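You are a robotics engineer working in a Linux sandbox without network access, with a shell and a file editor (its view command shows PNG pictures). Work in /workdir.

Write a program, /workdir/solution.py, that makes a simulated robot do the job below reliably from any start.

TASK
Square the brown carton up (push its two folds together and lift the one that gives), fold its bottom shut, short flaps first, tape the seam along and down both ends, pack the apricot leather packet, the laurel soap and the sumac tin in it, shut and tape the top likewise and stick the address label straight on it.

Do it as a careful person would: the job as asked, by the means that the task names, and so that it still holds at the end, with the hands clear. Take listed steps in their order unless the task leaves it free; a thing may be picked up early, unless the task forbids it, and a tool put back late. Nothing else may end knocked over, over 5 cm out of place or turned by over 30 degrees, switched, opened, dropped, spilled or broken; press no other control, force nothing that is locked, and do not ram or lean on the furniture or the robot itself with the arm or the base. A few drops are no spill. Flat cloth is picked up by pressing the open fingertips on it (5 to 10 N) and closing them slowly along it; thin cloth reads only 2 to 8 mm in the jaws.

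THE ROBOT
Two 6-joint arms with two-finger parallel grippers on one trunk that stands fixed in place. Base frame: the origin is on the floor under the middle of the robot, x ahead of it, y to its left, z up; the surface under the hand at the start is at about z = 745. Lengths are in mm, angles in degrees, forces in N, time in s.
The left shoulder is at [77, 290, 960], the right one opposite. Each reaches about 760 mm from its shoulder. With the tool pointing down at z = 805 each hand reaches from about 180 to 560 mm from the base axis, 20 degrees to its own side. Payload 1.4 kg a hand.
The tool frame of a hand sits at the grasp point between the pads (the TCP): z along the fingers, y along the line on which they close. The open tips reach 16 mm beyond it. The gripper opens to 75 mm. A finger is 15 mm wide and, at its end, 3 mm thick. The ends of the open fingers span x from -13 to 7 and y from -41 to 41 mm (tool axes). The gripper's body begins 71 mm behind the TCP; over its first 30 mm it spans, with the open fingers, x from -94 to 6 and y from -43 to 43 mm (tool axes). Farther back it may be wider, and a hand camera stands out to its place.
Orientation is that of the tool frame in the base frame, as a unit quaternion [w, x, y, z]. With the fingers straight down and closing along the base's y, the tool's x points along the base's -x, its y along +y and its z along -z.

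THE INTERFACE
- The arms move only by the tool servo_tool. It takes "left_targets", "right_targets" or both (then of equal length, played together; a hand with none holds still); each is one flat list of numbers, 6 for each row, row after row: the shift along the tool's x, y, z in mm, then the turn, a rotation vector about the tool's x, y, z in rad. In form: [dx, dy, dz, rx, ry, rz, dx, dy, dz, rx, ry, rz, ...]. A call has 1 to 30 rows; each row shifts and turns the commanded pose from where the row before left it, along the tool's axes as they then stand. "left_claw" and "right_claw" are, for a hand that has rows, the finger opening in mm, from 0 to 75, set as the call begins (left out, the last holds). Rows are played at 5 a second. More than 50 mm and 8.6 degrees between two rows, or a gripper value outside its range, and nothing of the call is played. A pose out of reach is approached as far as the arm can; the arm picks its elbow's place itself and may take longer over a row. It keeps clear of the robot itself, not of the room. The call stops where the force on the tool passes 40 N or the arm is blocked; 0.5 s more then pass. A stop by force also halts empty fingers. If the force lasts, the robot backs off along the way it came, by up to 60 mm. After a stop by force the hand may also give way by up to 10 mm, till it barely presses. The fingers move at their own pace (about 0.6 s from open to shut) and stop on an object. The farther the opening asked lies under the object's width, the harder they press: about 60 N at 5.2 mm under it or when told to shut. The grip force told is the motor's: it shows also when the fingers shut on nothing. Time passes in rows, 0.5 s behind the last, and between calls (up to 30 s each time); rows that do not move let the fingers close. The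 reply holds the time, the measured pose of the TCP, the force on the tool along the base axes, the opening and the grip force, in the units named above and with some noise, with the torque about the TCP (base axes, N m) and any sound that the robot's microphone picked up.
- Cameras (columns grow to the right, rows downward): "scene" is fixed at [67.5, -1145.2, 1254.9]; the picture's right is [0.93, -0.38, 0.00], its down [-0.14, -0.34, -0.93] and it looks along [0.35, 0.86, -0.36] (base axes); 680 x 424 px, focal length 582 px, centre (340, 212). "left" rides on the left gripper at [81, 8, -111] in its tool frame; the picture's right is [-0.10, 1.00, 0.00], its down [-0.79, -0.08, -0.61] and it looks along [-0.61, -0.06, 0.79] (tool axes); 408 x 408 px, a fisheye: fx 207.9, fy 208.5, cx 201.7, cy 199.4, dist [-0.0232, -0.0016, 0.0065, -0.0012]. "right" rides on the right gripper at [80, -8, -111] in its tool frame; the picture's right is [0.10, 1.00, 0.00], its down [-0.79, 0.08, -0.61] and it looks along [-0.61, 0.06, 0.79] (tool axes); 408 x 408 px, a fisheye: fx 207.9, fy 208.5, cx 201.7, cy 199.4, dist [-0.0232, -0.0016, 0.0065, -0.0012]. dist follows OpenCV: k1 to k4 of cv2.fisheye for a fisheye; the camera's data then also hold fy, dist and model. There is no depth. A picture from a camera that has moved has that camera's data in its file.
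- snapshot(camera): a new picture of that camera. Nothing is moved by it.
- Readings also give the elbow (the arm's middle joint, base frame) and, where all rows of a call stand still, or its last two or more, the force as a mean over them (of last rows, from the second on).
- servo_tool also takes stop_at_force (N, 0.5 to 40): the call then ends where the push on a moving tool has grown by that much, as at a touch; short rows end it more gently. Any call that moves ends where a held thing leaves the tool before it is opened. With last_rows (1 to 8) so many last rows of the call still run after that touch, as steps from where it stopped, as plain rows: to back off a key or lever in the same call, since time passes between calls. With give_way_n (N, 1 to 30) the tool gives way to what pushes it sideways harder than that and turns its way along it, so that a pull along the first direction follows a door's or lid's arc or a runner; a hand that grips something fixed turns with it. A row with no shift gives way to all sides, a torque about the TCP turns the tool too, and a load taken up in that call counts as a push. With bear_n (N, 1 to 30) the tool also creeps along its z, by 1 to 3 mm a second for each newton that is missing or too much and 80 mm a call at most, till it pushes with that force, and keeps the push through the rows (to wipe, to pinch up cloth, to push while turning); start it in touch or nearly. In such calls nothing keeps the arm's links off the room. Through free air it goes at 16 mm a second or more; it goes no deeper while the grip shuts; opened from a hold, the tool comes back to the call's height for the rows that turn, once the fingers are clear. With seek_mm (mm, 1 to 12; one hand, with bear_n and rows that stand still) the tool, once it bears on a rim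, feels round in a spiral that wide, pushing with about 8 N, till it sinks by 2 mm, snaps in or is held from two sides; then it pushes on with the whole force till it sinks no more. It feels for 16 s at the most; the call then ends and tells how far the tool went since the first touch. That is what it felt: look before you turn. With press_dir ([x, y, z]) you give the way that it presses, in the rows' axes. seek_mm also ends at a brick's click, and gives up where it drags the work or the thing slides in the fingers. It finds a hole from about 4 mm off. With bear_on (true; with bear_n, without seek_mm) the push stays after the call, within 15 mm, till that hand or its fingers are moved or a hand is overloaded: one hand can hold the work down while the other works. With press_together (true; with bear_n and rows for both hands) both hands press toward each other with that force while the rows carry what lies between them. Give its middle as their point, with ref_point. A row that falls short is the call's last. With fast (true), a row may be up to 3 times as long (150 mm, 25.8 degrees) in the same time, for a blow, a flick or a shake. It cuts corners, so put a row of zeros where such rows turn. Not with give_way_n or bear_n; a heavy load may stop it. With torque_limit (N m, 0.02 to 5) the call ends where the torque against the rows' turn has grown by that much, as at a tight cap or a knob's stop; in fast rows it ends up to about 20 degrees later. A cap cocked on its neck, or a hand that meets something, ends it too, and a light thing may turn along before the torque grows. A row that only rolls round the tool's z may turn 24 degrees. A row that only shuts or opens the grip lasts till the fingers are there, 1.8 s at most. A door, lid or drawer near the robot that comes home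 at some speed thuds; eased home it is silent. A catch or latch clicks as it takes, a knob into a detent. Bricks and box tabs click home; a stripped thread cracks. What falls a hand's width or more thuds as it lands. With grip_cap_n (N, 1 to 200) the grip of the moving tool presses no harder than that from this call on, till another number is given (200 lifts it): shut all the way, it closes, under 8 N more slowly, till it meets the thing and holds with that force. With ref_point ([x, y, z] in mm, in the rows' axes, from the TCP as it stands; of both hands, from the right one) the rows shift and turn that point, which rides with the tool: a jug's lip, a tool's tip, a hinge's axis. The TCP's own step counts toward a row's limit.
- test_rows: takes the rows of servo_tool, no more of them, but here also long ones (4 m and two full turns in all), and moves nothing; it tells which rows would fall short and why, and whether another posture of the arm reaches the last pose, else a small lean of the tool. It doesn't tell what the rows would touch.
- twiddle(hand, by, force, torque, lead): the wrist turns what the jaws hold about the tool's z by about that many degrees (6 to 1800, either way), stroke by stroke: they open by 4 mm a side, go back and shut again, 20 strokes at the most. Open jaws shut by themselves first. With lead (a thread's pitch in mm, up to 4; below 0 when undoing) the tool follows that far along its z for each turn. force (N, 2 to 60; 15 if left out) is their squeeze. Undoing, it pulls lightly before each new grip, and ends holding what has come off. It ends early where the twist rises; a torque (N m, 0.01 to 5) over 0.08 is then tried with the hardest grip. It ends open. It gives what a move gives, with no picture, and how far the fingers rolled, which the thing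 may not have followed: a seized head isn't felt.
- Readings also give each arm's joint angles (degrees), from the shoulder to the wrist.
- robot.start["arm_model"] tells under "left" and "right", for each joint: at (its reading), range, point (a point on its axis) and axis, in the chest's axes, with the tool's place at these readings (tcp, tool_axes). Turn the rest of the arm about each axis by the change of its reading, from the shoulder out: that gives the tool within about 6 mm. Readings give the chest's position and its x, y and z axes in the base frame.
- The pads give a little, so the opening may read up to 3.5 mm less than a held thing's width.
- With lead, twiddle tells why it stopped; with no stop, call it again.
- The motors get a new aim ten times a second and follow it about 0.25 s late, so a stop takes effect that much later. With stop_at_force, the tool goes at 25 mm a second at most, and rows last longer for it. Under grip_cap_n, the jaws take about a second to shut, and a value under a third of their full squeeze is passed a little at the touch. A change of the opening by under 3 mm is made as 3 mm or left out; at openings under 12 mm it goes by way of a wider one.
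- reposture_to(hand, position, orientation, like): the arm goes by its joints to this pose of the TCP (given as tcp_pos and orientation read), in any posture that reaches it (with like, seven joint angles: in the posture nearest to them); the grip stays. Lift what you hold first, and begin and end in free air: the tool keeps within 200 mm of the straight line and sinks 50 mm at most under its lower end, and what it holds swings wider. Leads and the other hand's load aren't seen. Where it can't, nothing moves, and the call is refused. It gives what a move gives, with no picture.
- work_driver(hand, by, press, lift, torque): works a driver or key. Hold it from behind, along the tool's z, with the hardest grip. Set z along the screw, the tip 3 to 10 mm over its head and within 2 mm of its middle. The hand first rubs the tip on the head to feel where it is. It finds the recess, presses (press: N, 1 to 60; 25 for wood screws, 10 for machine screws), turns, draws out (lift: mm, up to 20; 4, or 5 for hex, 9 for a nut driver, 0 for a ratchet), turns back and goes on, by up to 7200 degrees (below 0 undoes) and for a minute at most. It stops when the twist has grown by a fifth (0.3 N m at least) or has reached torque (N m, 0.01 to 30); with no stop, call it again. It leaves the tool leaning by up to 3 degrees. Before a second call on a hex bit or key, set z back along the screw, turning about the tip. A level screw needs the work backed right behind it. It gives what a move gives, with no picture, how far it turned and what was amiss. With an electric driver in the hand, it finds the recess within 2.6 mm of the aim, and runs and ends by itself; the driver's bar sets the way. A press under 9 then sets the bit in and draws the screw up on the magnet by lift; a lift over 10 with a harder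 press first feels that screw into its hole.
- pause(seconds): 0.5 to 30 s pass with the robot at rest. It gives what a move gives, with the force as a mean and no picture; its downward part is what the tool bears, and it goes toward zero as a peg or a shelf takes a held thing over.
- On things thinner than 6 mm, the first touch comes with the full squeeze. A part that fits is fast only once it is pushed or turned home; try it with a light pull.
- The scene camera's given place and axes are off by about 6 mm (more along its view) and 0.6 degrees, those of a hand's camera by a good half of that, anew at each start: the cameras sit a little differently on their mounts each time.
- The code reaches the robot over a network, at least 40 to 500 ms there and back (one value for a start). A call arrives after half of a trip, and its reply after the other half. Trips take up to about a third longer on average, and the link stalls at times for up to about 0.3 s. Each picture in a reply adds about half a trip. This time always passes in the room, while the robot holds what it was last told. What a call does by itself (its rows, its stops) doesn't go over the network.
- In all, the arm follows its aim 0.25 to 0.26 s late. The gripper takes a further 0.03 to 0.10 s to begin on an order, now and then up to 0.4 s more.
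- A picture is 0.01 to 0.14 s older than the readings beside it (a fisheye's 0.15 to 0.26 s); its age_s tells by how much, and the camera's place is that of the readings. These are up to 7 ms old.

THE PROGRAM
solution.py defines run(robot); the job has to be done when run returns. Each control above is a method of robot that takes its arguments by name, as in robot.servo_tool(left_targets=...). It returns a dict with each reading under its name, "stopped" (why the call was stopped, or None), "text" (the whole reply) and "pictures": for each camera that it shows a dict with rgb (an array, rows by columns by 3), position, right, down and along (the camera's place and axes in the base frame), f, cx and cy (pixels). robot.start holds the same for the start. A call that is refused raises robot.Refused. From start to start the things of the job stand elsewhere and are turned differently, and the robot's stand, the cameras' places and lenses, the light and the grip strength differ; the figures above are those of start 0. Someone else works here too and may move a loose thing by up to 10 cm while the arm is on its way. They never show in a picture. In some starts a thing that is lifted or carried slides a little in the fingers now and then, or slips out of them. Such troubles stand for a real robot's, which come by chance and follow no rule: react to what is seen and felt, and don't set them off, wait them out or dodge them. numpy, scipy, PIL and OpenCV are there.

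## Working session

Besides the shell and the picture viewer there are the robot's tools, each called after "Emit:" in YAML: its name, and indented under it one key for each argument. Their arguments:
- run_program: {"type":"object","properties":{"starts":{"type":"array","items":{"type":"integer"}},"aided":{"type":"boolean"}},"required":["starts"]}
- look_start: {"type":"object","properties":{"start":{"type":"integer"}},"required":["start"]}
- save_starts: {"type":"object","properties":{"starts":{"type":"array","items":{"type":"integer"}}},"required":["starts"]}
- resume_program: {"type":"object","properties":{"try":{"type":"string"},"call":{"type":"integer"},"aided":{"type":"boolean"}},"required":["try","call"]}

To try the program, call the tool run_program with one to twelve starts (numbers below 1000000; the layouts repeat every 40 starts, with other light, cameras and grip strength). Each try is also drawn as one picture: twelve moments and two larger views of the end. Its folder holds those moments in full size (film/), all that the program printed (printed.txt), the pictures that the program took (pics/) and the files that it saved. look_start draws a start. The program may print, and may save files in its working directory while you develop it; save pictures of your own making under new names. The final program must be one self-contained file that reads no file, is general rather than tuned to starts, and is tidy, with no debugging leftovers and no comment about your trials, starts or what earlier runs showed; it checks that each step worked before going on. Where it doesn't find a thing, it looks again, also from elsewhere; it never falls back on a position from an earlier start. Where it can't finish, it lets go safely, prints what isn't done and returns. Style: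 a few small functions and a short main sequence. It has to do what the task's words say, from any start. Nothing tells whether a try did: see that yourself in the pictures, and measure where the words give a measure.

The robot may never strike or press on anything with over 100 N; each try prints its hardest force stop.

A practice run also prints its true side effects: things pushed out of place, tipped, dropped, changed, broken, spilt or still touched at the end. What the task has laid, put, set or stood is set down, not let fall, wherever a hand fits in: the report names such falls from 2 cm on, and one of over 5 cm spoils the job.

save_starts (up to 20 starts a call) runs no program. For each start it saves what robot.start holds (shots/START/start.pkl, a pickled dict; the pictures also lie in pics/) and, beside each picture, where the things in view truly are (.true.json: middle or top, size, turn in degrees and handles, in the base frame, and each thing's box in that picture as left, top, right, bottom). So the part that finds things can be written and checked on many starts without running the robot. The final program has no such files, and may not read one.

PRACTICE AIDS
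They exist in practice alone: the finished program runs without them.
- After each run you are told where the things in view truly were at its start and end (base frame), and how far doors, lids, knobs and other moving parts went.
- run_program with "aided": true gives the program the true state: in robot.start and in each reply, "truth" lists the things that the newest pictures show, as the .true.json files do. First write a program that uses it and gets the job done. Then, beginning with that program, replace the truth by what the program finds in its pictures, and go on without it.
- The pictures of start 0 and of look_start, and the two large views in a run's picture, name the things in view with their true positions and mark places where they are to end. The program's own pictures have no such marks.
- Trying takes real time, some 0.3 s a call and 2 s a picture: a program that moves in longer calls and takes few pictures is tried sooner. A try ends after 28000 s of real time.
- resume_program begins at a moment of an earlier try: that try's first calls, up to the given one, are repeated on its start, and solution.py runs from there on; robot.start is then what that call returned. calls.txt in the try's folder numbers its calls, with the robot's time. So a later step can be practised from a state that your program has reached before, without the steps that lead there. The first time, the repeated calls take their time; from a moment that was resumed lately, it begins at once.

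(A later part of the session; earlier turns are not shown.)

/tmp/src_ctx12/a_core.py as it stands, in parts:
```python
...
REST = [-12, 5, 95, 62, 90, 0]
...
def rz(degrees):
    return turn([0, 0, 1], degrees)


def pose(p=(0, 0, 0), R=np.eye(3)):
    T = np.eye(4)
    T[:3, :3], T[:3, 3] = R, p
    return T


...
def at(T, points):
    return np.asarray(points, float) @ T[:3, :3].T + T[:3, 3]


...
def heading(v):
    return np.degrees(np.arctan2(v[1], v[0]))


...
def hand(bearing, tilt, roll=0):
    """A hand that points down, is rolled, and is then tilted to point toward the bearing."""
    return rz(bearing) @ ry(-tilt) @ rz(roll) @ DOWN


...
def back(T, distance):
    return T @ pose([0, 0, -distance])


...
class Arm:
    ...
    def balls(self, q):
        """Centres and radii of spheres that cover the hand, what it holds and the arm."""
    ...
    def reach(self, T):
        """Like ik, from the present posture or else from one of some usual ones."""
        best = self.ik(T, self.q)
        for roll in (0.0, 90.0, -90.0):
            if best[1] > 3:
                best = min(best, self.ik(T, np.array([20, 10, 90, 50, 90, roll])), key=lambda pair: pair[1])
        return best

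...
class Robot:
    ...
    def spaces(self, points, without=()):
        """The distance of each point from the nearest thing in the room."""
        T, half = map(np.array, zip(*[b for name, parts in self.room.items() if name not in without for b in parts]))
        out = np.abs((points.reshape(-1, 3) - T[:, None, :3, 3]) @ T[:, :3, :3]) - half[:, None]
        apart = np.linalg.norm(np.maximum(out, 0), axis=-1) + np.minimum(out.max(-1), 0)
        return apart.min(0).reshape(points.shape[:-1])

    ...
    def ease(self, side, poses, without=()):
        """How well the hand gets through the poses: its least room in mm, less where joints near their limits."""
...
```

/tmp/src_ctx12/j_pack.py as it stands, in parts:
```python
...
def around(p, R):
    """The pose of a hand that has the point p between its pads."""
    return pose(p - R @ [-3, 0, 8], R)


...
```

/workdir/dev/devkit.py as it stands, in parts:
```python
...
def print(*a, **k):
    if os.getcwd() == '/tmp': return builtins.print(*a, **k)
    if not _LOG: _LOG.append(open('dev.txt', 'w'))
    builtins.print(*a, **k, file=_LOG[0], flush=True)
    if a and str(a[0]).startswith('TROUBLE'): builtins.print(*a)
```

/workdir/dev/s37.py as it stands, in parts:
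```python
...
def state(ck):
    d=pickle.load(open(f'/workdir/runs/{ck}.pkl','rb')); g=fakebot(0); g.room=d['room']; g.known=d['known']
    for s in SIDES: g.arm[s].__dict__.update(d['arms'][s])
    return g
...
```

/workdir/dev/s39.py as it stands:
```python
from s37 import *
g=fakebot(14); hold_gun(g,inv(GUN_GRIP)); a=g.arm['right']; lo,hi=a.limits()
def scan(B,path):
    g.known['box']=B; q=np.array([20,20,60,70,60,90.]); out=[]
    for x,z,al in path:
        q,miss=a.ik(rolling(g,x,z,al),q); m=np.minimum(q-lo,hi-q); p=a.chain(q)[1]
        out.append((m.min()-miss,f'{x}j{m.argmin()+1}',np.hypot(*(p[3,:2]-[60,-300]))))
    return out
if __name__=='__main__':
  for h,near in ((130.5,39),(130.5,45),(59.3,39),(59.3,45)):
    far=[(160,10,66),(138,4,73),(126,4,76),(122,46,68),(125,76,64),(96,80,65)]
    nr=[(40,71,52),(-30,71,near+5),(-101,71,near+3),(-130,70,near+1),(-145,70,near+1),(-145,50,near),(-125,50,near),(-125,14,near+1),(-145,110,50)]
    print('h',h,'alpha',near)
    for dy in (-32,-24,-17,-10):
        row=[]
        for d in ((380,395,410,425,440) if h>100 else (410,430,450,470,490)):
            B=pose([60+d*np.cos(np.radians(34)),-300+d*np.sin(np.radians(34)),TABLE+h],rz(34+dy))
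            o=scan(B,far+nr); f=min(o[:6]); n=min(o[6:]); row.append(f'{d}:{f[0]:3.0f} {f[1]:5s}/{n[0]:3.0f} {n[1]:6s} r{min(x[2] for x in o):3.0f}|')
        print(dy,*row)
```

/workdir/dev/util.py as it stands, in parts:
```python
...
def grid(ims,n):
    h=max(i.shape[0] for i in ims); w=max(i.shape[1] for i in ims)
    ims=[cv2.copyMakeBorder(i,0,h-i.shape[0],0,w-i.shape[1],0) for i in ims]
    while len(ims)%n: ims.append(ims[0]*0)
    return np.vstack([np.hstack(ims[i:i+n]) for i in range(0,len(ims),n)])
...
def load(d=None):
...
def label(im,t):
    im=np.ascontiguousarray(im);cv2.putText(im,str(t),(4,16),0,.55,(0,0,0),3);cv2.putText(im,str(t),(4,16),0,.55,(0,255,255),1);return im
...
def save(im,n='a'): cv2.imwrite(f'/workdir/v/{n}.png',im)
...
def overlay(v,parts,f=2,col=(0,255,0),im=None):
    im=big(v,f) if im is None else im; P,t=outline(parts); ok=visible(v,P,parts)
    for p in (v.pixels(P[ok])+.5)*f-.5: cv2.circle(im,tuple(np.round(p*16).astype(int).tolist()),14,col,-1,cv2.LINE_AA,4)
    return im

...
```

```bash
cd /workdir && cat src/j_pack.py src/k_label.py dev/devkit.py dev/dry.py
```

```text
# ---------------------------------------------------------------- packing

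# For each item: its hand, the turns it can be gripped at, its place in the carton, and the hand's pitch and slant there.
PACKING = {"packet": ("left", (0, 180), (0, -37), 0, -18),
           "soap": ("right", (0, 180, 90, 270), (-4, 30), 0, 14),
           "tin": ("right", (0, 25, -25, 50, -50), (64, 30), 34, 14)}


def around(p, R):
    """The pose of a hand that has the point p between its pads."""
    return pose(p - R @ [-3, 0, 8], R)


def grip_for(bot, name):
    side, turns, _, pitch, _ = PACKING[name]
    T = bot.known[name] if name != "tin" else pose(bot.known[name][:3, 3])

    def ways():
        for slant, askew, tilt, about in itertools.product((0, 10, -10), (0, 18, -18), (pitch, 10, 20, 30), turns):
            grip = around(at(T, [0, 0, 17 + abs(slant) / 2]), T[:3, :3] @ rz(about + askew) @ rx(slant) @ hand(0, tilt))
            yield [grip, back(grip, 50), back(grip, 100)]

    return bot.choose(side, ways(), (name, "trays", "table"), enough=10)[0]


def pick(bot, side, name):
    """Takes an item, after making sure from just above it that it still lies there."""
    see(bot, side, name)
    for _ in range(4):
        before = bot.known[name]
        bot.go(side, back(grip_for(bot, name), 100), 75, hold=2)
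        T, score, quality = find([bot.look(side)], name, near=before[:2, 3], reach=(200, 200))
        print(name, T[:3, 3], heading(T[:3, 0]).round(), round(score, 2), round(quality, 2))
        if gap(before, note(bot, name, T) if score > 0.75 else see(bot, side, name))[0] < 12:
            break
    grip = grip_for(bot, name)
    bot.settle(side, back(grip, 45))
    bot.move(**{side: grip}, speed=60, hold=1)
    width = bot.grip(side, 0, 8, grip_cap_n=30)
    snap(bot, "gripped")
    del bot.room[name]
    bot.arm[side].carry(0.8, load=[(x, 0, 8, 27) for x in ((-32, 0, 32) if name == "packet" else (0,))])
    if width < 25:
        raise Dropped(f"the {name} is not between the fingers")
    bot.move(**{side: back(grip, 100)}, speed=80)


def way_in(bot, name):
    """Poses that lead an item from above the flaps down to its place."""
    side, _, (x, y), pitch, slant = PACKING[name]
    B = bot.known["box"]

    def ways():
        for lean in range(0, 41, 8):
            tipping = rz(bot.arm[side].bearing(B[:3, 3])) @ [0, -1, 0]
            yield [around(at(B, [x * near, y * near, z]), turn(tipping, lean * part) @ B[:3, :3] @ rx(slant) @ hand(0, pitch))
                   for z, near, part in ((185, 0.6, 1), (120, 0.7, 0.6), (60, 0.8, 0.15), (5, 1, 0), (-25, 1, 0))]

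    return bot.choose(side, ways(), ("carton", "table"), enough=15)


def put_in(bot, side, name):
    way = way_in(bot, name)
    bot.go(side, way[0])
    bot.move(**{side: way[1:]}, speed=70, hold=1)
    snap(bot, "in")
    bot.arm[side].carry()
    bot.move(**{side: shifted(way[-1], -12 * UP)}, speed=25, hold=2)
    if bot.arm[side].width < 25:
        raise Dropped(f"the {name} is no longer between the fingers")
    bot.grip(side, min(bot.arm[side].width + 11, 75), 5, grip_cap_n=200)
    bot.move(**{side: way[::-1]}, speed=80)
    snap(bot, "out", (side,))


def pack_item(bot, name):
    """Brings an item into the carton; if it slips out of the fingers, looks where it fell and takes it again."""
    side = PACKING[name][0]
    for _ in range(4):
        bot.go(other(side), REST)
        try:
            pick(bot, side, name)
            return put_in(bot, side, name)
        except Dropped as trouble:
            print(trouble)
            bot.arm[side].carry()
            below = bot.arm[side].true()
            bot.move(**{side: back(below, 60), side + "_claw": 60}, grip_cap_n=200)
            if (np.abs(at(inv(bot.known["box"]), below[:3, 3])[:2]) < [100, 65]).all():
                return
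            note(bot, name, pose(below[:3, 3]))
    raise Trouble(f"the {name} keeps slipping out of the fingers")


def pack(bot):
    for name in ITEMS:
        pack_item(bot, name)
    print(see_box(bot), bot.known["box"][:3, 3], heading(bot.known["box"][:3, 0]))


# ---------------------------------------------------------------- the label

SHEET = [lying(0, 0, 0, 62, 100, 0)]
# The pinches that let the left hand lay the label along the seam: the hand's angle to the label's length, and its roll.
PINCHES = [(-65, -90), (80, 90), (-80, -90), (-45, -90), (65, 90), (95, 90), (-40, 90), (-20, -90), (0, -90),
           (110, 90), (-95, -90), (122, 90), (-108, -90)]


def dipped(T, angle):
    """The pose of a level hand, one finger above the other, with its fingers pointing down by the angle."""
    return tip(at(T, [-1, 0, 16]), turn(np.cross(UP, T[:3, 2]), angle) @ T[:3, :3])


def take_label(bot):
    """Pinches the corner of the label's free end and peels it off; returns the label's pose in the hand."""
    def ways():
        for dip, (about, roll) in itertools.product((15, 25, 35, 45), PINCHES):
            corner = [np.clip(about / 3, -14, 14), np.interp(abs(about), [20, 45], [-34, -38]), 0]
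            grip = dipped(tip(at(L, corner), L[:3, :3] @ hand(90 + about, 90, roll)), dip)
            way_in = unit(L[:3, 1] * 1.5 + grip[:3, 2] * [1, 1, 0] * (abs(about) < 100))
            yield [shifted(grip, -32 * way_in), grip, shifted(grip, L[:3, :3] @ [0, -25, 65])]

    see(bot, "left", "label")
    L = bot.known["label"] @ pose([0, 0, 78])
    bot.grip("left", 30)
    bot.room["label"] = [block(L @ pose([0, 37, -36]), 120, 110, 75)]
    before, grip, after = bot.choose("left", ways(), enough=8)
    print("grip", (inv(L) @ grip)[:3, 2].round(2))
    bot.go("left", before)
    bot.settle("left", before)
    bot.move(left=grip, speed=30, hold=2)
    snap(bot, "in", ("left",))
    bot.grip("left", 0, 6)
    bot.move(left=after, speed=25)
    held = inv(tip(at(grip, [-1, 0, 16]), axes(grip[:3, 2] * [1, 1, 0], grip[:3, 0]))) @ L
    bot.arm["left"].carry(load=[(*at(held, [x, y, 0]), 18) for x in (-17, 17) for y in (-35, 0, 35)])
    snap(bot, "peeled", ("left",))
    return held


def lay_label(bot, held):
    """Holds the label over the left flap, sees with the other camera how it lies, and lowers it square to the seam."""
    def hands(dip):
        B = bot.known["box"]
        T = max((B @ pose([0, 39, 60], rz(about)) @ inv(held) for about in (90, -90)),
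                key=lambda T: T[:3, 2] @ B[:3, :2] @ [0.4, -1])
        rise = 80 * rz(heading(T[:3, 2])) @ [1 - np.cos(np.radians(dip)), 0, np.sin(np.radians(dip))]
        return [shifted(dipped(T, dip), by) for by in (rise + 30 * UP, rise, 12 * UP)]

    left = bot.arm["left"]
    load = left.load
    left.carry()
    way = bot.choose("left", map(hands, (16, 22, 30, 10)), enough=5, least=-5)
    dip = np.degrees(np.arcsin(-way[0][2, 2]))
    left.carry(load=load)
    bot.go("left", way[0])
    left.carry()
    bot.settle("left", way[0])
    views = [peek(bot, "right", at(bot.known["box"], [0, 20, 60]), 230, rolls) for rolls in ((50, 30), (-50, -30))]
    B, quality = locate(views, bot.known["box"], panels(np.eye(4), [90] * 4, [90] * 4, bot.known["corner"]))
    note_box(bot, B, [90] * 4)
    seen, sure = locate(views, left.true() @ held, SHEET, (6, 6, 5, 6))
    print("dip", dip, quality, sure)
    held[:] = inv(left.true()) @ seen
    held[1, 3] = 0
    way = hands(dip)
    bot.settle("left", way[0])
    bot.move(left=way[1], speed=25, hold=1)
    snap(bot, "touch", ("right",))
    bot.move(left=shifted(way[2], -12 * UP), speed=15, hold=2)
    snap(bot, "down", ("right",))
    return at(inv(B), at(way[2], [-1, 0, 16]))


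def on_label(bot, x, z, turns=(20, 20, -20)):
    B = bot.known["box"]
    return tip(at(B, [x, 39, z]), B[:3, :3] @ hand(*turns), x=4)


def hand_over(bot, x):
    """Presses the label down at its free end, and takes the left hand off the other."""
    left, right = bot.arm["left"], bot.arm["right"]
    bot.grip("right", 0)
    above, down = bot.choose("right", ([on_label(bot, x, z, (bearing, tilt, roll)) for z in (100, 60)]
                                       for tilt in (20, 32, 44) for bearing in (20, 55, 90) for roll in (0, -45, 45)),
                             ("carton",), enough=25)
    bot.go("right", above)
    right.carry(contact=(4, 0, 16))
    bot.move(right=down, speed=30)
    bot.move(right=down, right_push=-6 * UP, hold=2)
    snap(bot, "press", ("scene", "right"))
    bot.grip("left", 10)
    snap(bot, "open", ("right",))
    bot.move(left=shifted(left.goal, -35 * unit(left.goal[:3, 2] * [1, 1, 0])), speed=20)
    snap(bot, "out", ("scene", "right"))
    bot.move(left=shifted(left.goal, 30 * UP))
    bot.move(right=down, right_push=0 * UP, hold=1)
    bot.move(right=above, speed=40)
    bot.go("left", REST)


def smooth_label(bot, x):
    """Strokes the label flat from the end that is stuck."""
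    way = np.sign(x)
    bot.go("right", on_label(bot, x, 95), 36)
    bot.move(right=on_label(bot, x, 60), speed=30)
    bot.move(right=on_label(bot, x, 59), right_push=-6 * UP, hold=1)
    for width, xs in ((36, (-48,)), (50, (48,)), (14, (-48, 48))):
        bot.move(right=[on_label(bot, x * way, 59) for x in xs], right_claw=width, speed=35)
    bot.move(right=on_label(bot, 48 * way, 62), right_push=0 * UP, hold=1)
    bot.move(right=on_label(bot, 48 * way, 110))
    bot.arm["right"].carry()
    snap(bot, "done", ("scene", "right"))


def stick_label(bot):
    free_end = -30 * np.sign(lay_label(bot, take_label(bot))[0])
    hand_over(bot, free_end)
    smooth_label(bot, free_end)

# ---- development only
import pickle, os, time, traceback
np.set_printoptions(precision=1, suppress=True, linewidth=200)
class Spy:
    """counts calls, logs replies"""
    def __init__(s, robot): s.r = robot; s.start = robot.start; s.n = 0; s.log = []; s.last = {}; s.Refused = getattr(robot, 'Refused', Exception)
    def __getattr__(s, name):
        def call(**a):
            r = getattr(s.r, name)(**a); s.n += 1; s.last = r
            s.log.append((s.n, name, {k: v for k, v in r.items() if k != 'pictures'}))
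            if r.get('stopped') or 'out of reach' in r['text']: print('  call', s.n, 'STOP', r['stopped'] or [l for l in r['text'].split('\n') if 'reach' in l])
            for l in r['text'].split('\n'):
                if 'sound' in l or 'heard' in l or 'microphone' in l: print('  call', s.n, l)
            return r
        return call
VIEWS = []
_look = Robot.look
def _spy_look(self, name):
    v = _look(self, name); v.n = self.robot.n; v.name = name; v.truth = self.robot.last.get('truth'); v.hands = {s: a.true() for s, a in self.arm.items()}
    if v.arm: v.motors, v.sense, v.aim = v.arm.motors, v.arm.sense, v.arm.aim
    VIEWS.append(v); return v
Robot.look = _spy_look
_send = Robot.send
def _spy_send(self, steps, options):
    ok = _send(self, steps, options); self.robot.log[-1][2]['sent'] = {s: a.sent for s, a in self.arm.items()}
    return ok
Robot.send = _spy_send
def view_dict(v):
    d = dict(v.__dict__); d['arm'] = v.arm.side if v.arm else None; return d
def dump(g):
    pickle.dump(dict(views=[view_dict(v) for v in VIEWS], log=g.robot.log, arms={s: a.__dict__ for s, a in g.arm.items()}), open('log.pkl', 'wb'))
def checkpoint(g, name, **state):
    pickle.dump(dict(n=g.robot.n, arms={s: dict(a.__dict__) for s, a in g.arm.items()}, state=state, room=g.room, known=g.known), open(f'ck_{name}.pkl', 'wb'))
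    print('checkpoint', name, 'at call', g.robot.n)
def fix_arm(a):
    a.twist = np.zeros((6, 4, 4)); a.twist[:, :3, :3] = np.cross(np.eye(3), a.axis[:, None]); a.twist[:, :3, 3] = np.cross(a.point, a.axis)
    a.load = getattr(a, 'load', []); a.rise = getattr(a, 'rise', 0.); a.tint = getattr(a, 'tint', np.array([.24, .36, 4.58]))
def restore(robot, path):
    d = pickle.load(open(path, 'rb')); g = Robot.__new__(Robot); g.robot = Spy(robot); g.robot.n = d['n']; g.reply = robot.start; g.arm = {}; g.heard = ''
    g.room = Robot(robot).room if 'arm_model' in robot.start else Robot(type('S', (), dict(start=pickle.load(open('/workdir/shots/0/start.pkl', 'rb'))))).room
    g.room.update(d.get('room', {})); g.known = d.get('known', {})
    for s in SIDES:
        g.arm[s] = Arm.__new__(Arm); g.arm[s].push = np.zeros(3); g.arm[s].sense = np.zeros(6); g.arm[s].carry(); g.arm[s].__dict__.update(d['arms'][s])
        fix_arm(g.arm[s])
        if 'aim' not in d['arms'][s]: g.arm[s].aim = g.arm[s].aim_for(g.arm[s].row())
    return g, d['state']
def tell(g, tag=''):
    out = [tag]
    for s, a in g.arm.items():
        out.append(f"{s[0]} {a.true()[:3,3].round()} e{(a.true()[:3,3]-a.goal[:3,3]).round()} a{gap(a.true(),a.goal)[1]:.0f} F{a.force.round()} w{a.width:.0f}")
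    print(g.robot.n, *out)
SHORT = {'back bottom flap': 'Bb', 'front bottom flap': 'Fb', 'left bottom flap': 'Lb', 'right bottom flap': 'Rb', 'back top flap': 'Bt', 'front top flap': 'Ft', 'left top flap': 'Lt', 'right top flap': 'Rt', 'left wall': 'L', 'right wall': 'R', 'back wall': 'B'}
KNOWN = {}
def carton_truth(g, tag=''):
    out = []
    for t in g.robot.last.get('truth') or []:
        KNOWN[t['name']] = t
        n = t['name'].replace('brown carton', '').strip()
        if n in SHORT: out.append(f"{SHORT[n]}{t['now']:.0f}")
        elif n == '': out.append(f"C{np.array(t['centre']).astype(int)}y{t['yaw']:.0f}t{t.get('tilt')}")
    print('   ', tag, *sorted(out))
def snap(g, tag='', cams=('scene',)):
    for c in cams: v = g.look(c); v.tag = tag
    tell(g, tag); carton_truth(g)
def tip_at(g, s, x=-1.0, y=0.0): return at(g.arm[s].true(), [x, y, 16])

def aim(g, side, eye, target, up=(1, 0, 0), off=22):
    """tool pose whose camera is at eye and has the target 'off' degrees above the picture's centre"""
    z = unit(np.subtract(target, eye)); R = axes(z, -np.asarray(up, float)) @ ry(37.6 - off)
    return pose(np.asarray(eye, float) - R @ [81, 8 if side == 'left' else -8, -111], R)
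def tell(g, tag=''):
    out = [tag]
    for s, a in g.arm.items():
        if s in QUIET: continue
        out.append(f"{s[0]} {at(a.true(), a.contact).round()} e{(at(a.true(), a.contact)-at(a.goal, a.contact)).round()} a{gap(a.true(),a.goal)[1]:.0f} P{a.felt()} w{a.width:.0f}")
    print(g.robot.n, *out)
QUIET = set()
def carton_truth(g, tag='', seen={}):
    out = []
    for t in g.robot.last.get('truth') or []:
        KNOWN[t['name']] = t
        n = t['name'].replace('brown carton', '').strip()
        if n in SHORT: k, s = SHORT[n], f"{t['now']:.0f}"
        elif n == '' or 'tray' not in n and 'door' not in n and n != 'inside' and 'centre' in t: k, s = n[-5:] or 'C', f"{np.array(t['centre']).astype(int)}y{t.get('yaw',0):.0f}t{t.get('tilt')}"
        else: continue
        if seen.get(k) != s.replace('-0', '0'): out.append(k + s)
        seen[k] = s.replace('-0', '0')
    if out: print('   ', tag, *sorted(out))
_fit = fit
def fit(views, model, spread):
    x, q = _fit(views, model, spread); FITS.append(([v.n for v in views], model(x), model(0 * x)))
    if VERBOSE: print('      fit', [v.n for v in views][-4:], x, round(q, 2))
    return x, q
FITS = []; VERBOSE = True
_dump = dump
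def dump(g):
    _dump(g); pickle.dump(FITS, open('fits.pkl', 'wb'))
def stages(robot, *steps, ck=None):
    global VERBOSE
    g = restore(robot, f'/workdir/runs/{ck}.pkl')[0] if ck else Robot(Spy(robot))
    try:
        for step in steps:
            VERBOSE = step is not survey
            step(g); checkpoint(g, step.__name__); tell(g); carton_truth(g)
    except Trouble as e:
        print('TROUBLE', e, [f.name for f in traceback.extract_tb(e.__traceback__)][1:]); snap(g, 'trouble')
    finally: dump(g)
def best_view(g, side, p, normal, n=6000):
    """a posture whose camera sees the point p on a surface with this normal"""
    arm = g.arm[side]; lo, hi = arm.limits(); rng = np.random.default_rng(0); sgn = 1 if side == 'left' else -1
    def score(q):
        F = arm.chain(q)[0]; eye = F[:, :3, :3] @ [81, 8 * sgn, -111] + F[:, :3, 3]; d = p - eye; dist = np.linalg.norm(d, axis=1); d /= dist[:, None]
        loc = np.einsum('nij,ni->nj', F[:, :3, :3], d); off = np.degrees(np.arccos(loc @ unit([-.2, 0, .98])))
        return np.minimum(-(d @ normal), .8) / np.maximum(dist, 150) * 200 - np.maximum(off - 18, 0) * .02 - np.maximum(30 - g.clearance(side, q), 0) * .05
    q = rng.uniform(np.maximum(lo + 6, [-60, -50, 25, -80, 0, -115]), np.minimum(hi - 6, [80, 80, 160, 85, 180, 115]), (n, 6)); s = score(q)
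    for sc in (10, 6, 3, 2):
        q = np.clip(np.repeat(q[np.argsort(-s)[:10]], 100, 0) + rng.normal(0, sc, (1000, 6)), np.maximum(lo + 6, [-90, -90, 25, -90, -90, -115]), hi - 6); s = score(q)
    print('view score', s.max().round(2), q[s.argmax()].round()); return q[s.argmax()]
def inspect(g):
    """pictures of both end walls and the top"""
    B = g.known['box']; g.go('left', REST)
    for side, p, n in (('right', [-114, 0, 10], -B[:3, 0]), ('right', [114, 0, 10], B[:3, 0]), ('right', [0, 0, 59], UP)):
        try: g.go(side, best_view(g, side, at(B, p), n), hold=2); g.look(side).tag = 'inspect'
        except Trouble as e: print(e)
    print([t for t in g.robot.last.get('truth') or [] if 'address' in t['name']])
import builtins
_LOG = []
def print(*a, **k):
    if os.getcwd() == '/tmp': return builtins.print(*a, **k)
    if not _LOG: _LOG.append(open('dev.txt', 'w'))
    builtins.print(*a, **k, file=_LOG[0], flush=True)
    if a and str(a[0]).startswith('TROUBLE'): builtins.print(*a)
"""Dry run: kinematic stand-in for the robot, to catch unreachable poses."""
import traceback,sys,pickle,json,numpy as np,os
from scipy.spatial.transform import Rotation as Rot
ns={}; exec(compile(open('/workdir/solution.py').read(),'solution','exec'),ns)
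ns['calibrate']=lambda a,v:9999
ST=int(sys.argv[1])%40
_aim=ns['Arm'].aim_for
def _dry_aim(s,row):
    w,s.weight=s.weight,0; a=_aim(s,np.r_[row[:6],0,0,0,row[9:]]); s.weight=w; return a
ns['Arm'].aim_for=_dry_aim
def _truth():
    T={}
    for c in ('scene','left','right'):
        for t in json.load(open(f'/workdir/shots/{ST}/pics/000_{c}.true.json'))['things']: T[t['name']]=t
    P=lambda t,o=(0,0,0):ns['pose']([*t.get('centre',t.get('top'))[:2],745],ns['rz'](t['yaw']))@ns['pose'](o)
    return dict(carton=P(T['brown carton inside'],[0,50,0]),gun=P(T['red tape gun'],[23,7,0]) if 'red tape gun' in T else P(T['laurel soap'])@ns['pose']([0,0,0],ns['rz'](86))@ns['pose']([87,-120,0]),label=P(T['address label']),soap=P(T['laurel soap']),tin=P(T['sumac tin']),packet=P(T['apricot leather packet']))
TR=_truth(); BOT=[]
_init=ns['Robot'].__init__
def init(s,r): _init(s,r); BOT.append(s)
ns['Robot'].__init__=init
ns['find']=lambda views,name,**k:(BOT[-1].known.get(name,TR[name]),1.2,.6)
ns['fit']=lambda views,model,spread:(np.zeros(len(spread)),.6)
ns['learn_tint']=lambda *a:None
STAND={0:(676,-86,0),1:(632,190,12),5:(688,-118,12),8:(648,-38,-6),9:(712,118,-6),11:(700,-14,12),14:(692,-62,-12),18:(672,-194,6),21:(684,118,0),33:(652,-54,6),35:(732,274,6),37:(704,162,-6)}.get(ST,(max(TR['carton'][0,3]+170,655),TR['carton'][1,3]-75,0))
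ns['spot']=lambda *a,**k:(1,ns['pose']([*STAND[:2],745],ns['rz'](STAND[2])))
_sr=ns['survey_room']
def sr(bot,views):
    _sr(bot,views[:1]); bot.room['wall']=[ns['block'](ns['pose']([400,max(470,TR['label'][1,3]+120,TR['packet'][1,3]+60)+145,1000]),1600,200,1200)]
ns['survey_room']=sr
ns['handle_rim']=lambda v:np.array([[[150,100]],[[250,100]],[[250,250]],[[150,250]]],np.int32).repeat(6,0)
ns['check_gun']=lambda bot:(0,None)
ns['Robot'].heard=property(lambda s:'rip snap',lambda s,v:None)
class Fake:
    def __init__(s,st):
        s.start=pickle.load(open(f'/workdir/shots/{st%40}/start.pkl','rb')); s.r=dict(s.start); s.w=dict(left=75,right=75); s.n=0
        s.K={h:ns['Arm'](s.start,h) for h in ('left','right')}
        s.T={h:s.K[h].told for h in s.K}; s.q={h:s.K[h].zero.copy() for h in s.K}
    def balls(s,h):
        F,p,d=s.K[h].chain(s.q[h]); w=s.w[h]/2
        L=[('cam',(81,8 if h=='left' else -8,-111),23),('stalk',(35,0,-118),10),('cyl',(-44,0,-130),30),('cyl',(-44,0,-100),32),('j5',(-44,0,-166),33)]
        L+=[('body',(x,y,-72),24) for x in (-18,-45,-73) for y in (-21,21)]+[('fing',(-1,k*w,10),6) for k in (-1,1)]+[('fing',(-15,k*(w+4),-22),16) for k in (-1,1)]+[('fing',(-30,k*(w+8),-48),20) for k in (-1,1)]
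        B=[(n,ns['at'](F,c),r) for n,c,r in L]+[('j5m',p[4]+d[4]*10,36),('j4',p[3],38)]
        B+=[('fore',c,34) for c in np.linspace(p[2],p[3],6)]+[('upper',c,42) for c in np.linspace(p[1],p[2],6)]
        return B
    def servo_tool(s,**a):
        r=dict(s.r,pictures={},text=''); s.n+=1; said=set()
        def say(key,*t):
            fn=[fr.name for fr in traceback.extract_stack() if fr.filename=='solution' and fr.name not in ('send','play','move','go','meet','grip','settle','call','_spy_send','<genexpr>','swing')][-1]
            if key not in said: said.add(key); print('DRY:',fn,s.n,key,*t)
        for h in s.K: s.w[h]=a.get(h+'_claw',s.w[h]); r[h+"_grip_width"]=s.K[h].width=max(s.w[h],3)
        if a.get('grip_cap_n')==30 and sys._getframe(1) and any(fr.name=='pick' for fr in traceback.extract_stack()):
            for h in s.K:
                if h+'_claw' in a: s.w[h]=r[h+"_grip_width"]=s.K[h].width=48
        rows={h:np.reshape(a[h+'_targets'],(-1,6)) for h in s.K if h+'_targets' in a}
        for i in range(len(next(iter(rows.values())))):
            for h in rows:
                row=rows[h][i]
                assert np.linalg.norm(row[:3])<50 and np.linalg.norm(row[3:])<np.radians(8.6),row
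                s.T[h]=s.T[h]@ns['pose'](row[:3],Rot.from_rotvec(row[3:]).as_matrix())
                s.q[h],e=s.K[h].ik(s.T[h],s.q[h])
                if e>6: say('short '+h,s.T[h][:3,3],s.q[h],round(e))
            B={h:s.balls(h) for h in s.K}
            for h in rows:
                for n,c,rad in B[h]:
                    if n not in ('upper','fore') and np.hypot(max(c[0]-165,0),max(c[2]-885,0))<rad: say('body '+h+' '+n,c.round(),s.T[h][:3,3].round())
                    if n!='fing' and c[2]-rad<735: say('table '+h+' '+n,c.round())
            for h in rows:
                cen,rr=s.K[h].balls(s.q[h])
                for name in BOT[-1].room:
                    if name in ('table','trunk','carton','packet','soap','tin','gun') and (name in ('table','trunk','carton') or s.w[h]>45) or name in getattr(BOT[-1],'skip',()): continue
                    d=(BOT[-1].spaces(cen,[n for n in BOT[-1].room if n!=name])-rr).min()
                    if d<(-8 if name=='trays' else 0): say('room '+h+' '+name,round(d),s.T[h][:3,3].round())
            g=min((np.linalg.norm(c-c2)-r1-r2,n,n2) for n,c,r1 in B['left'] for n2,c2,r2 in B['right'])
            if g[0]<12: say('arms '+g[1]+'-'+g[2],round(g[0]),s.T['left'][:3,3].round(),s.T['right'][:3,3].round())
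        for h in s.K:
            x,y,z,w=Rot.from_matrix(s.T[h][:3,:3]).as_quat()
            r[h+'_tcp_pos']=s.T[h][:3,3].copy(); r[h+'_orientation']=[w,x,y,z]; r[h+'_joint angles']=np.insert(s.q[h],2,0)
        s.r=r; return r
    def snapshot(s,camera): s.n+=1; return dict(pictures={camera:s.start['pictures'][camera]},text='',stopped=None,truth=[])
    def pause(s,seconds): s.n+=1; return s.r
ns['KNOWN'].update({k:dict(centre=[478,-118,756],now=0) for k in ('brown carton back wall','brown carton left wall')})
for c in ('scene','left','right'):
    for t in json.load(open(f'/workdir/shots/{int(sys.argv[1])%40}/pics/000_{c}.true.json'))['things']: ns['KNOWN'][t['name']]=t
f=Fake(int(sys.argv[1]))
_r=ns['restore']
def restore(robot,path):
    g,st=_r(robot,path); BOT.append(g)
    for h,a in g.arm.items(): a.sent=a.order(a.row());f.T[h]=a.sent;f.q[h]=a.motors;f.w[h]=a.width;f.n=g.robot.n
    return g,st
ns['restore']=restore
os.chdir('/tmp'); ns['run'](f)
```

```bash
cd /workdir && cp -r src /tmp/src_ctx13 && cat dev/s37.py dev/s41.py dev/util.py && ls runs | tail -30 && cat dev/e40.py
```

```text
from util import *
def state(ck):
    d=pickle.load(open(f'/workdir/runs/{ck}.pkl','rb')); g=fakebot(0); g.room=d['room']; g.known=d['known']
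    for s in SIDES: g.arm[s].__dict__.update(d['arms'][s])
    return g
if __name__=='__main__':
  for st in (0,6,27,19):
    g=state(f'078_start{st}/ck_lay_out'); C=g.known['carton']; a=g.arm['right']; a.width=28
    for z in (45,12,-2):
        q=g.posture('right',at_edge(C,-143,z)); c,r=a.balls(q); d=g.spaces(c,[n for n in g.room if n!='trunk'])[0]-r; k=d.argmin()
        print(st,z,q.round(),k,len(r),c[0,k].round(),r[k],d[k].round())
from s39 import *
far=[(160,10,66),(138,4,73),(126,4,76),(122,46,68),(125,76,64),(96,80,65)]
nr=[(40,71,52),(-30,71,48),(-101,71,47),(-130,70,45),(-145,70,45),(-145,50,44),(-125,50,44),(-125,14,43),(-145,110,50)]
def grip(angle,x=-72): return tip([x,-27.5,12],ry(-angle)@DOWN)
h=130.5
for ang,x in ((45,-72),(50,-72),(40,-72),(45,-85)):
  for slip in (0,5.5):
    hold_gun(g,pose(R=ry(slip))@inv(grip(ang,x))@pose([slip,0,0])); print('grip',ang,x,'slip',slip)
    for dy in (-27,-22,-17):
        row=[]
        for d in (385,395,405,415):
            B=pose([60+d*np.cos(np.radians(34)),-300+d*np.sin(np.radians(34)),TABLE+h],rz(34+dy))
            o=scan(B,far+nr); f=min(o[:6]); n=min(o[6:]); row.append(f'{d}:{f[0]:3.0f} {f[1]:5s}/{n[0]:3.0f} {n[1]:6s}|')
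        print(dy,*row)
hold_gun(g,inv(GUN_GRIP)); g.known['box']=pose([397,-60,877],rz(13)); q=np.array([20,20,60,70,60,90.])
for p in far+nr: q,m=a.ik(rolling(g,*p),q); print(p,q.round(),round(m),a.fk(q)[:3,3].round(),a.fk(q)[:3,2].round(2))
print(a.range.T)
import sys,json,glob,os
for _f in sorted(glob.glob('/workdir/src/[a-y]_*.py')): exec(compile(open(_f).read(),_f,'exec'))
import pickle
np.set_printoptions(precision=1, suppress=True, linewidth=200)
def start(st): return pickle.load(open(f'/workdir/shots/{st%40}/start.pkl','rb'))
def truth(st):
    T={}
    for c in ('scene','left','right'):
        for t in json.load(open(f'/workdir/shots/{st%40}/pics/000_{c}.true.json'))['things']: T[t['name']]=t
    return T
def line(im,v,A,B,f=1,col=(0,255,0)):
    uv=(v.pixels(np.linspace(A,B,20))+.5)*f-.5
    cv2.polylines(im,[np.round(np.clip(uv,-5000,5000)*16).astype(np.int32)],False,col,1,cv2.LINE_AA,4)
def big(v,f): return cv2.resize(v.rgb[:,:,::-1],None,fx=f,fy=f,interpolation=cv2.INTER_CUBIC if f>=1 else cv2.INTER_AREA)
def grid(ims,n):
    h=max(i.shape[0] for i in ims); w=max(i.shape[1] for i in ims)
    ims=[cv2.copyMakeBorder(i,0,h-i.shape[0],0,w-i.shape[1],0) for i in ims]
    while len(ims)%n: ims.append(ims[0]*0)
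    return np.vstack([np.hstack(ims[i:i+n]) for i in range(0,len(ims),n)])
def lastrun(k=-1): return sorted(glob.glob('/workdir/runs/*_start*'),key=lambda s:(int(s.split('/')[-1].split('_')[0]),os.path.getmtime(s)))[k]
def fix_arm(a):
    a.twist = np.zeros((6, 4, 4)); a.twist[:, :3, :3] = np.cross(np.eye(3), a.axis[:, None]); a.twist[:, :3, 3] = np.cross(a.point, a.axis)
    a.load = getattr(a, 'load', []); a.rise = getattr(a, 'rise', 0.); a.tint = getattr(a, 'tint', np.array([.24, .36, 4.58]))
def fakebot(st=14):
    return Robot(type('S',(),dict(start=start(st))))
def load(d=None):
    d=d or lastrun()
    if not d.startswith('/'): d=sorted(glob.glob('/workdir/runs/'+d+'*'))[0]
    L=pickle.load(open(d+'/log.pkl','rb'));arms={}
    for s in SIDES: arms[s]=Arm.__new__(Arm);arms[s].__dict__.update(L['arms'][s]);fix_arm(arms[s])
    V=[]
    for x in L['views']:
        v=View.__new__(View);v.__dict__.update(x);v.arm=arms.get(x['arm']);v.balls=getattr(v,'balls',[]);v.covered=getattr(v,'covered',[]);V.append(v)
    return V,arms,L['log']
def label(im,t):
    im=np.ascontiguousarray(im);cv2.putText(im,str(t),(4,16),0,.55,(0,0,0),3);cv2.putText(im,str(t),(4,16),0,.55,(0,255,255),1);return im
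def ortho(v,B,x0,x1,y0,y1,z,res=.5,step=20):
    X,Y=np.meshgrid(np.arange(x0,x1,res),np.arange(y1,y0,-res))
    im=cv2.remap(np.ascontiguousarray(v.rgb[:,:,::-1]),v.pixels(at(B,np.dstack([X,Y,X*0+z]))).astype(np.float32),None,cv2.INTER_CUBIC)
    for x in range(int(np.ceil(x0/step))*step,x1,step):
        for y in range(int(np.ceil(y0/step))*step,y1,step): cv2.circle(im,(int((x-x0)/res),int((y1-y)/res)),2 if x%100==0 and y%100==0 else 1,(255,255,0),-1)
        cv2.putText(im,str(x),(int((x-x0)/res)-10,10),0,.35,(255,255,255))
    for y in range(int(np.ceil(y0/step))*step,y1,step): cv2.putText(im,str(y),(0,int((y1-y)/res)+4),0,.35,(255,255,255))
    return im
def save(im,n='a'): cv2.imwrite(f'/workdir/v/{n}.png',im)
def sheet(d=None,n=4,crop=(100,60,560,424),f=.8,sel=None,name='a'):
    V,_,_=load(d);ims=[]
    for v in (V if sel is None else V[sel]):
        if v.arm is None: im=v.rgb[crop[1]:crop[3],crop[0]:crop[2],::-1]
        else: im=v.rgb[:crop[3]-crop[1],:,::-1]
        ims.append(label(cv2.resize(im,None,fx=f,fy=f,interpolation=cv2.INTER_AREA if f<1 else cv2.INTER_CUBIC),f"{v.n} {getattr(v,'tag','')}"))
    save(grid(ims,n),name)
def mosaic(V,x0,x1,y0,y1,z,res=1.,step=50):
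    X,Y=np.meshgrid(np.arange(x0,x1,res),np.arange(y1,y0,-res)); st=[]
    for v in V:
        if v.arm is None: continue
        uv=v.pixels(np.dstack([X,Y,X*0+z])).astype(np.float32)
        im=cv2.remap(v.rgb,uv,None,cv2.INTER_CUBIC).astype(np.float32); im[cv2.remap(v.clear(),uv,None,cv2.INTER_NEAREST)==0]=np.nan; st.append(im)
    import warnings; warnings.simplefilter('ignore')
    im=np.nan_to_num(np.nanmedian(np.array(st),0)).astype(np.uint8)[:,:,::-1].copy()
    for x in range(int(np.ceil(x0/step))*step,x1,step):
        for y in range(int(np.ceil(y0/step))*step,y1,step): cv2.circle(im,(int((x-x0)/res),int((y1-y)/res)),1,(255,255,0),-1)
        cv2.putText(im,str(x),(int((x-x0)/res)-10,10),0,.35,(255,255,255))
    for y in range(int(np.ceil(y0/step))*step,y1,step): cv2.putText(im,str(y),(0,int((y1-y)/res)+4),0,.35,(255,255,255))
    return im
STS=[0,1,5,8,9,11,14,18,21,33,35,37]
def alltruth(st,V=()):
    T=truth(st)
    for v in V:
        for t in v.truth or []: T[t['name']]=t
    if 'label feeder' not in T:
        t=T['address label']; T['label feeder']=dict(t,centre=at(pose(t['centre'],rz(t['yaw'])),[0,33,-38]))
    if 'brown carton' not in T:
        t=T['brown carton inside']; T['brown carton']=dict(t,centre=at(pose(t['top'],rz(t['yaw'])),[0,50,-76]))
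    return T

def resurvey(st,run='043'):
    """recalibrates a stored survey with the present model"""
    V,arms,_=load(f'{run}_start{st}'); H=[v for v in V if v.arm][:24]
    for v in H: a=v.arm; v.q=v.motors+a.sag(v.motors)-a.FLEX*(v.aim-v.motors-v.sense*a.DRAG)/a.GIVE-a.LAG*v.sense; v.place()
    n=calibrate(list(arms.values()),H); return H,arms,alltruth(st,V),n
def overlay(v,parts,f=2,col=(0,255,0),im=None):
    im=big(v,f) if im is None else im; P,t=outline(parts); ok=visible(v,P,parts)
    for p in (v.pixels(P[ok])+.5)*f-.5: cv2.circle(im,tuple(np.round(p*16).astype(int).tolist()),14,col,-1,cv2.LINE_AA,4)
    return im

def showfits(run=None,sel=None,f=1.,n=4,maxv=4):
    d=lastrun() if run is None else sorted(glob.glob('/workdir/runs/'+run+'*'))[0]
    V={v.n:v for v in load(d)[0]}; F=pickle.load(open(d+'/fits.pkl','rb')); ims=[]
    for i in (range(len(F)) if sel is None else sel):
        for k in F[i][0][:maxv]: ims.append(label(overlay(V[k],F[i][1],f)[:int(330*f)],f'{i}:{k}'))
    save(grid(ims,n))
def truebot(st):
    """a robot whose room comes from the truth of a start"""
    g=fakebot(st); T={}
    for d in sorted(glob.glob(f'/workdir/shots/{st%40}/pics/*.true.json')):
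        for t in json.load(open(d))['things']: T[t['name']]=t
    P=lambda t,o=(0,0,0):pose([*t.get('centre',t.get('top'))[:2],745],rz(t['yaw']))@pose(o)
    K=dict(carton=P(T['brown carton inside'],[0,50,0]),gun=P(T['red tape gun'],[23,7,0]) if 'red tape gun' in T else P(T['laurel soap'])@pose([0,0,0],rz(86))@pose([87,-120,0]),label=P(T['address label']),soap=P(T['laurel soap']),tin=P(T['sumac tin']),packet=P(T['apricot leather packet']))
    for n,X in K.items(): note(g,n,shifted(X,[-12,0,0]))
    k=g.known
    g.room["trays"]=[block(k["gun"]@pose([-21,37,6]),340,250,12),block(k["label"]@pose([0,-42,6]),180,300,12)]
    g.room['stand']=[block(pose([max(K['carton'][0,3]+190,660)-12,K['carton'][1,3]-75,745])@pose([0,0,0],ry(12))@pose([70,0,150]),160,440,330)]
    g.room['wall']=[block(pose([400,max(470,K['label'][1,3]+120,K['packet'][1,3]+60)+145,1000]),1600,200,1200)]
    for a in g.arm.values(): a.q=np.array(REST,float); a.goal=a.fk(a.q)
    return g
070_start14
071_start14
072_start14
073_start14
074_start14
075_start14
076_start14
077_start14
078_start0
078_start14
078_start16
078_start18
078_start19
078_start2
078_start23
078_start27
078_start31
078_start4
078_start5
078_start6
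079_start0
079_start12
079_start14
079_start18
079_start2
079_start23
079_start3
079_start7
080_start14
081_start14
def resync(g, side, like=True):
    arm = g.arm[side]; x, y, z, w = Rotation.from_matrix(arm.sent[:3, :3]).as_quat()
    r = g.robot.reposture_to(hand=side, position=(arm.sent[:3, 3] - arm.rise * UP).tolist(), orientation=[w, x, y, z], like=np.insert(arm.aim, 2, 0).tolist())
    (lambda *a: 0)([l for l in r['text'].split('\n') if not l.startswith(('left_', 'right_', 'chest'))])
    arm.read(r)
def run(robot):
    g = Robot(Spy(robot)); a = g.arm['right']
    def tour(tag):
        for q in (SURVEY[0], SURVEY[4], SURVEY[6], REST):
            g.swing(right=q, hold=2); builtins.print(tag, a.felt(), (a.true() - a.goal)[:3, 3], g.reply['time'])
    g.swing(left=REST)
    for q in (SURVEY[1], SURVEY[3], SURVEY[8]):
        g.swing(right=q); resync(g, 'right'); g.swing(right=REST); tour('synced')
    robot.servo_tool(right_targets=[6., -5., 4., 0.02, 0., 0.03])
    resync(g, 'right'); tour('synced')
```

```bash
cd /workdir/dev && cat s39.py | head -30; cat > s42.py <<'E'
from s37 import *
g=state('079_start7/ck_turn_over')
for k,v in g.known.items():
    if np.ndim(v)==2 and np.shape(v)==(4,4): print(k,v[:3,3].round(),round(heading(v[:3,0])))
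print('stand',g.room['stand'][0][0][:3,3])
a=g.arm['right']; a.width=75; g.arm['left'].q=np.array(REST,float)
T=pose(g.known['tin'][:3,3])
for tilt in (34,10,20,30,0):
  for about in (0,25,-25,50,-50,90,-90):
    grip = around(at(T, [0, 0, 17]), T[:3, :3] @ rz(about) @ hand(0, tilt))
    way=[grip, back(grip, 50), back(grip, 100)]
    e=g.ease('right',way,('tin','trays','table'))
    q,m=a.reach(grip); c,r=a.balls(q)
    w={n:round((g.spaces(c,[k for k in g.room if k!=n])-r).min()) for n in g.room if n not in ('tin','trays','table')}
    print(tilt,about,round(e),round(m),min(w.items(),key=lambda p:p[1]))
E
python3 s42.py; tail -12 ../runs/079_start7/dev.txt
```

```text
from s37 import *
g=fakebot(14); hold_gun(g,inv(GUN_GRIP)); a=g.arm['right']; lo,hi=a.limits()
def scan(B,path):
    g.known['box']=B; q=np.array([20,20,60,70,60,90.]); out=[]
    for x,z,al in path:
        q,miss=a.ik(rolling(g,x,z,al),q); m=np.minimum(q-lo,hi-q); p=a.chain(q)[1]
        out.append((m.min()-miss,f'{x}j{m.argmin()+1}',np.hypot(*(p[3,:2]-[60,-300]))))
    return out
if __name__=='__main__':
  for h,near in ((130.5,39),(130.5,45),(59.3,39),(59.3,45)):
    far=[(160,10,66),(138,4,73),(126,4,76),(122,46,68),(125,76,64),(96,80,65)]
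    nr=[(40,71,52),(-30,71,near+5),(-101,71,near+3),(-130,70,near+1),(-145,70,near+1),(-145,50,near),(-125,50,near),(-125,14,near+1),(-145,110,50)]
    print('h',h,'alpha',near)
    for dy in (-32,-24,-17,-10):
        row=[]
        for d in ((380,395,410,425,440) if h>100 else (410,430,450,470,490)):
            B=pose([60+d*np.cos(np.radians(34)),-300+d*np.sin(np.radians(34)),TABLE+h],rz(34+dy))
            o=scan(B,far+nr); f=min(o[:6]); n=min(o[6:]); row.append(f'{d}:{f[0]:3.0f} {f[1]:5s}/{n[0]:3.0f} {n[1]:6s} r{min(x[2] for x in o):3.0f}|')
        print(dy,*row)
carton [510. -80. 745.] -80
gun [ 506. -441.  745.] 0
label [326. 287. 745.] 171
packet [344. 423. 745.] 171
soap [ 407. -325.  745.] 96
tin [ 491. -317.  745.] 0
box [437. -68. 802.] 15
404 gripped l [ 378.  367. 1003.] e[-2. -1.  1.] a1 P[ 0.4  0.3 -0.7] w61 r [ 405. -323.  770.] e[-0.  2.  0.] a0 P[-0.  -0.4 -0.3] w58
      soap[ 422 -318  766]y-85t0 Lb90
408 in l [ 378.  368. 1003.] e[-2. -0.  1.] a1 P[ 0.4  0.2 -0.7] w61 r [427. -40. 788.] e[4. 3. 3.] a1 P[-0.5 -0.4 -0.7] w58
      soap[441 -34 784]y-74t14 Rt0
412 out l [ 378.  368. 1003.] e[-2. -0.  1.] a1 P[ 0.4  0.2 -0.7] w61 r [428. -54. 996.] e[1. 0. 3.] a1 P[-0.2 -0.1 -0.7] w69
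      soap[450 -26 765]y-73t0 C[ 473 -138  802]y-165t90 Lt-1 acket[462 -98 762]y-164t0
      fit [416, 418] [ 1.  -0.8  0.1 -6.5] 0.57
tin [ 507.6 -322.   738.5] 0.0 1.23 0.57
      fit [421] [-18.8 -11.9   0.    4.4] 0.36
tin [ 516.7 -509.8  749.4] 0.0 0.89 0.36
TROUBLE the right hand has no room to work ['pack', 'pack_item', 'pick', 'grip_for', 'choose']
422 trouble l [ 378.  368. 1003.] e[-2. -0.  1.] a1 P[ 0.4  0.2 -0.7] w61 r [ 450. -296.  849.] e[-1. -0. -1.] a0 P[0. 0. 0.] w75Traceback (most recent call last):
    return a.ndim
           ^^^^^^
AttributeError: 'tuple' object has no attribute 'ndim'

During handling of the above exception, another exception occurred:

Traceback (most recent call last):
  File "/workdir/dev/s42.py", line 4, in <module>
    if np.ndim(v)==2 and np.shape(v)==(4,4): print(k,v[:3,3].round(),round(heading(v[:3,0])))
       ~~~~~~~^^^
ValueError: setting an array element with a sequence. The requested array has an inhomogeneous shape after 1 dimensions. The detected shape was (2,) + inhomogeneous part.
```

```bash
cd /workdir/dev && cat > s42.py <<'E'
from util import *
ims=[]
for run in ('079_start7','079_start14','079_start2'):
    V,arms,_=load(run); F=pickle.load(open(f'/workdir/runs/{run}/fits.pkl','rb'))
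    d={v.n:v for v in V}
    one=[f for f in F if len(f[0])==1 and len(f[1])==1]
    for f in one: ims.append(label(overlay(d[f[0][0]],f[1],.8),f[0][0]))
save(grid(ims,5))
E
python3 s42.py; grep -E "^(tin|soap|packet)" ../runs/079_start{7,14,2}/dev.txt
```

```text
../runs/079_start7/dev.txt:packet [345.8 424.  745. ] 171.0 1.19 0.65
../runs/079_start7/dev.txt:packet [345.9 424.3 744.2] 172.0 1.2 0.64
../runs/079_start7/dev.txt:soap [ 407.3 -324.8  739.6] 95.0 1.09 0.67
../runs/079_start7/dev.txt:soap [ 408.4 -324.8  738.7] 95.0 1.16 0.7
../runs/079_start7/dev.txt:tin [ 507.6 -322.   738.5] 0.0 1.23 0.57
../runs/079_start7/dev.txt:tin [ 516.7 -509.8  749.4] 0.0 0.89 0.36
../runs/079_start14/dev.txt:packet [400.3 384.8 748. ] 9.0 1.17 0.68
../runs/079_start14/dev.txt:packet [403.1 386.  743.9] 9.0 1.16 0.65
../runs/079_start14/dev.txt:soap [ 343.5 -369.1  743.4] 90.0 1.18 0.7
../runs/079_start14/dev.txt:soap [ 342.2 -367.4  740.3] 89.0 1.23 0.75
../runs/079_start14/dev.txt:tin [ 442.4 -374.6  740.9] 0.0 1.28 0.62
../runs/079_start14/dev.txt:tin [ 446.6 -374.4  741.6] -0.0 1.06 0.53
../runs/079_start2/dev.txt:packet [315.9 273.  741.8] 74.0 1.12 0.58
../runs/079_start2/dev.txt:packet [315.9 275.5 739.8] 73.0 1.11 0.64
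../runs/079_start2/dev.txt:soap [ 297.7 -399.2  744.4] 97.0 1.18 0.66
../runs/079_start2/dev.txt:soap [ 296.  -396.2  739. ] 98.0 1.19 0.73
../runs/079_start2/dev.txt:tin [ 396.5 -389.9  741.7] -0.0 1.31 0.62
../runs/079_start2/dev.txt:tin [ 402.9 -389.9  740.3] -0.0 0.96 0.58
```

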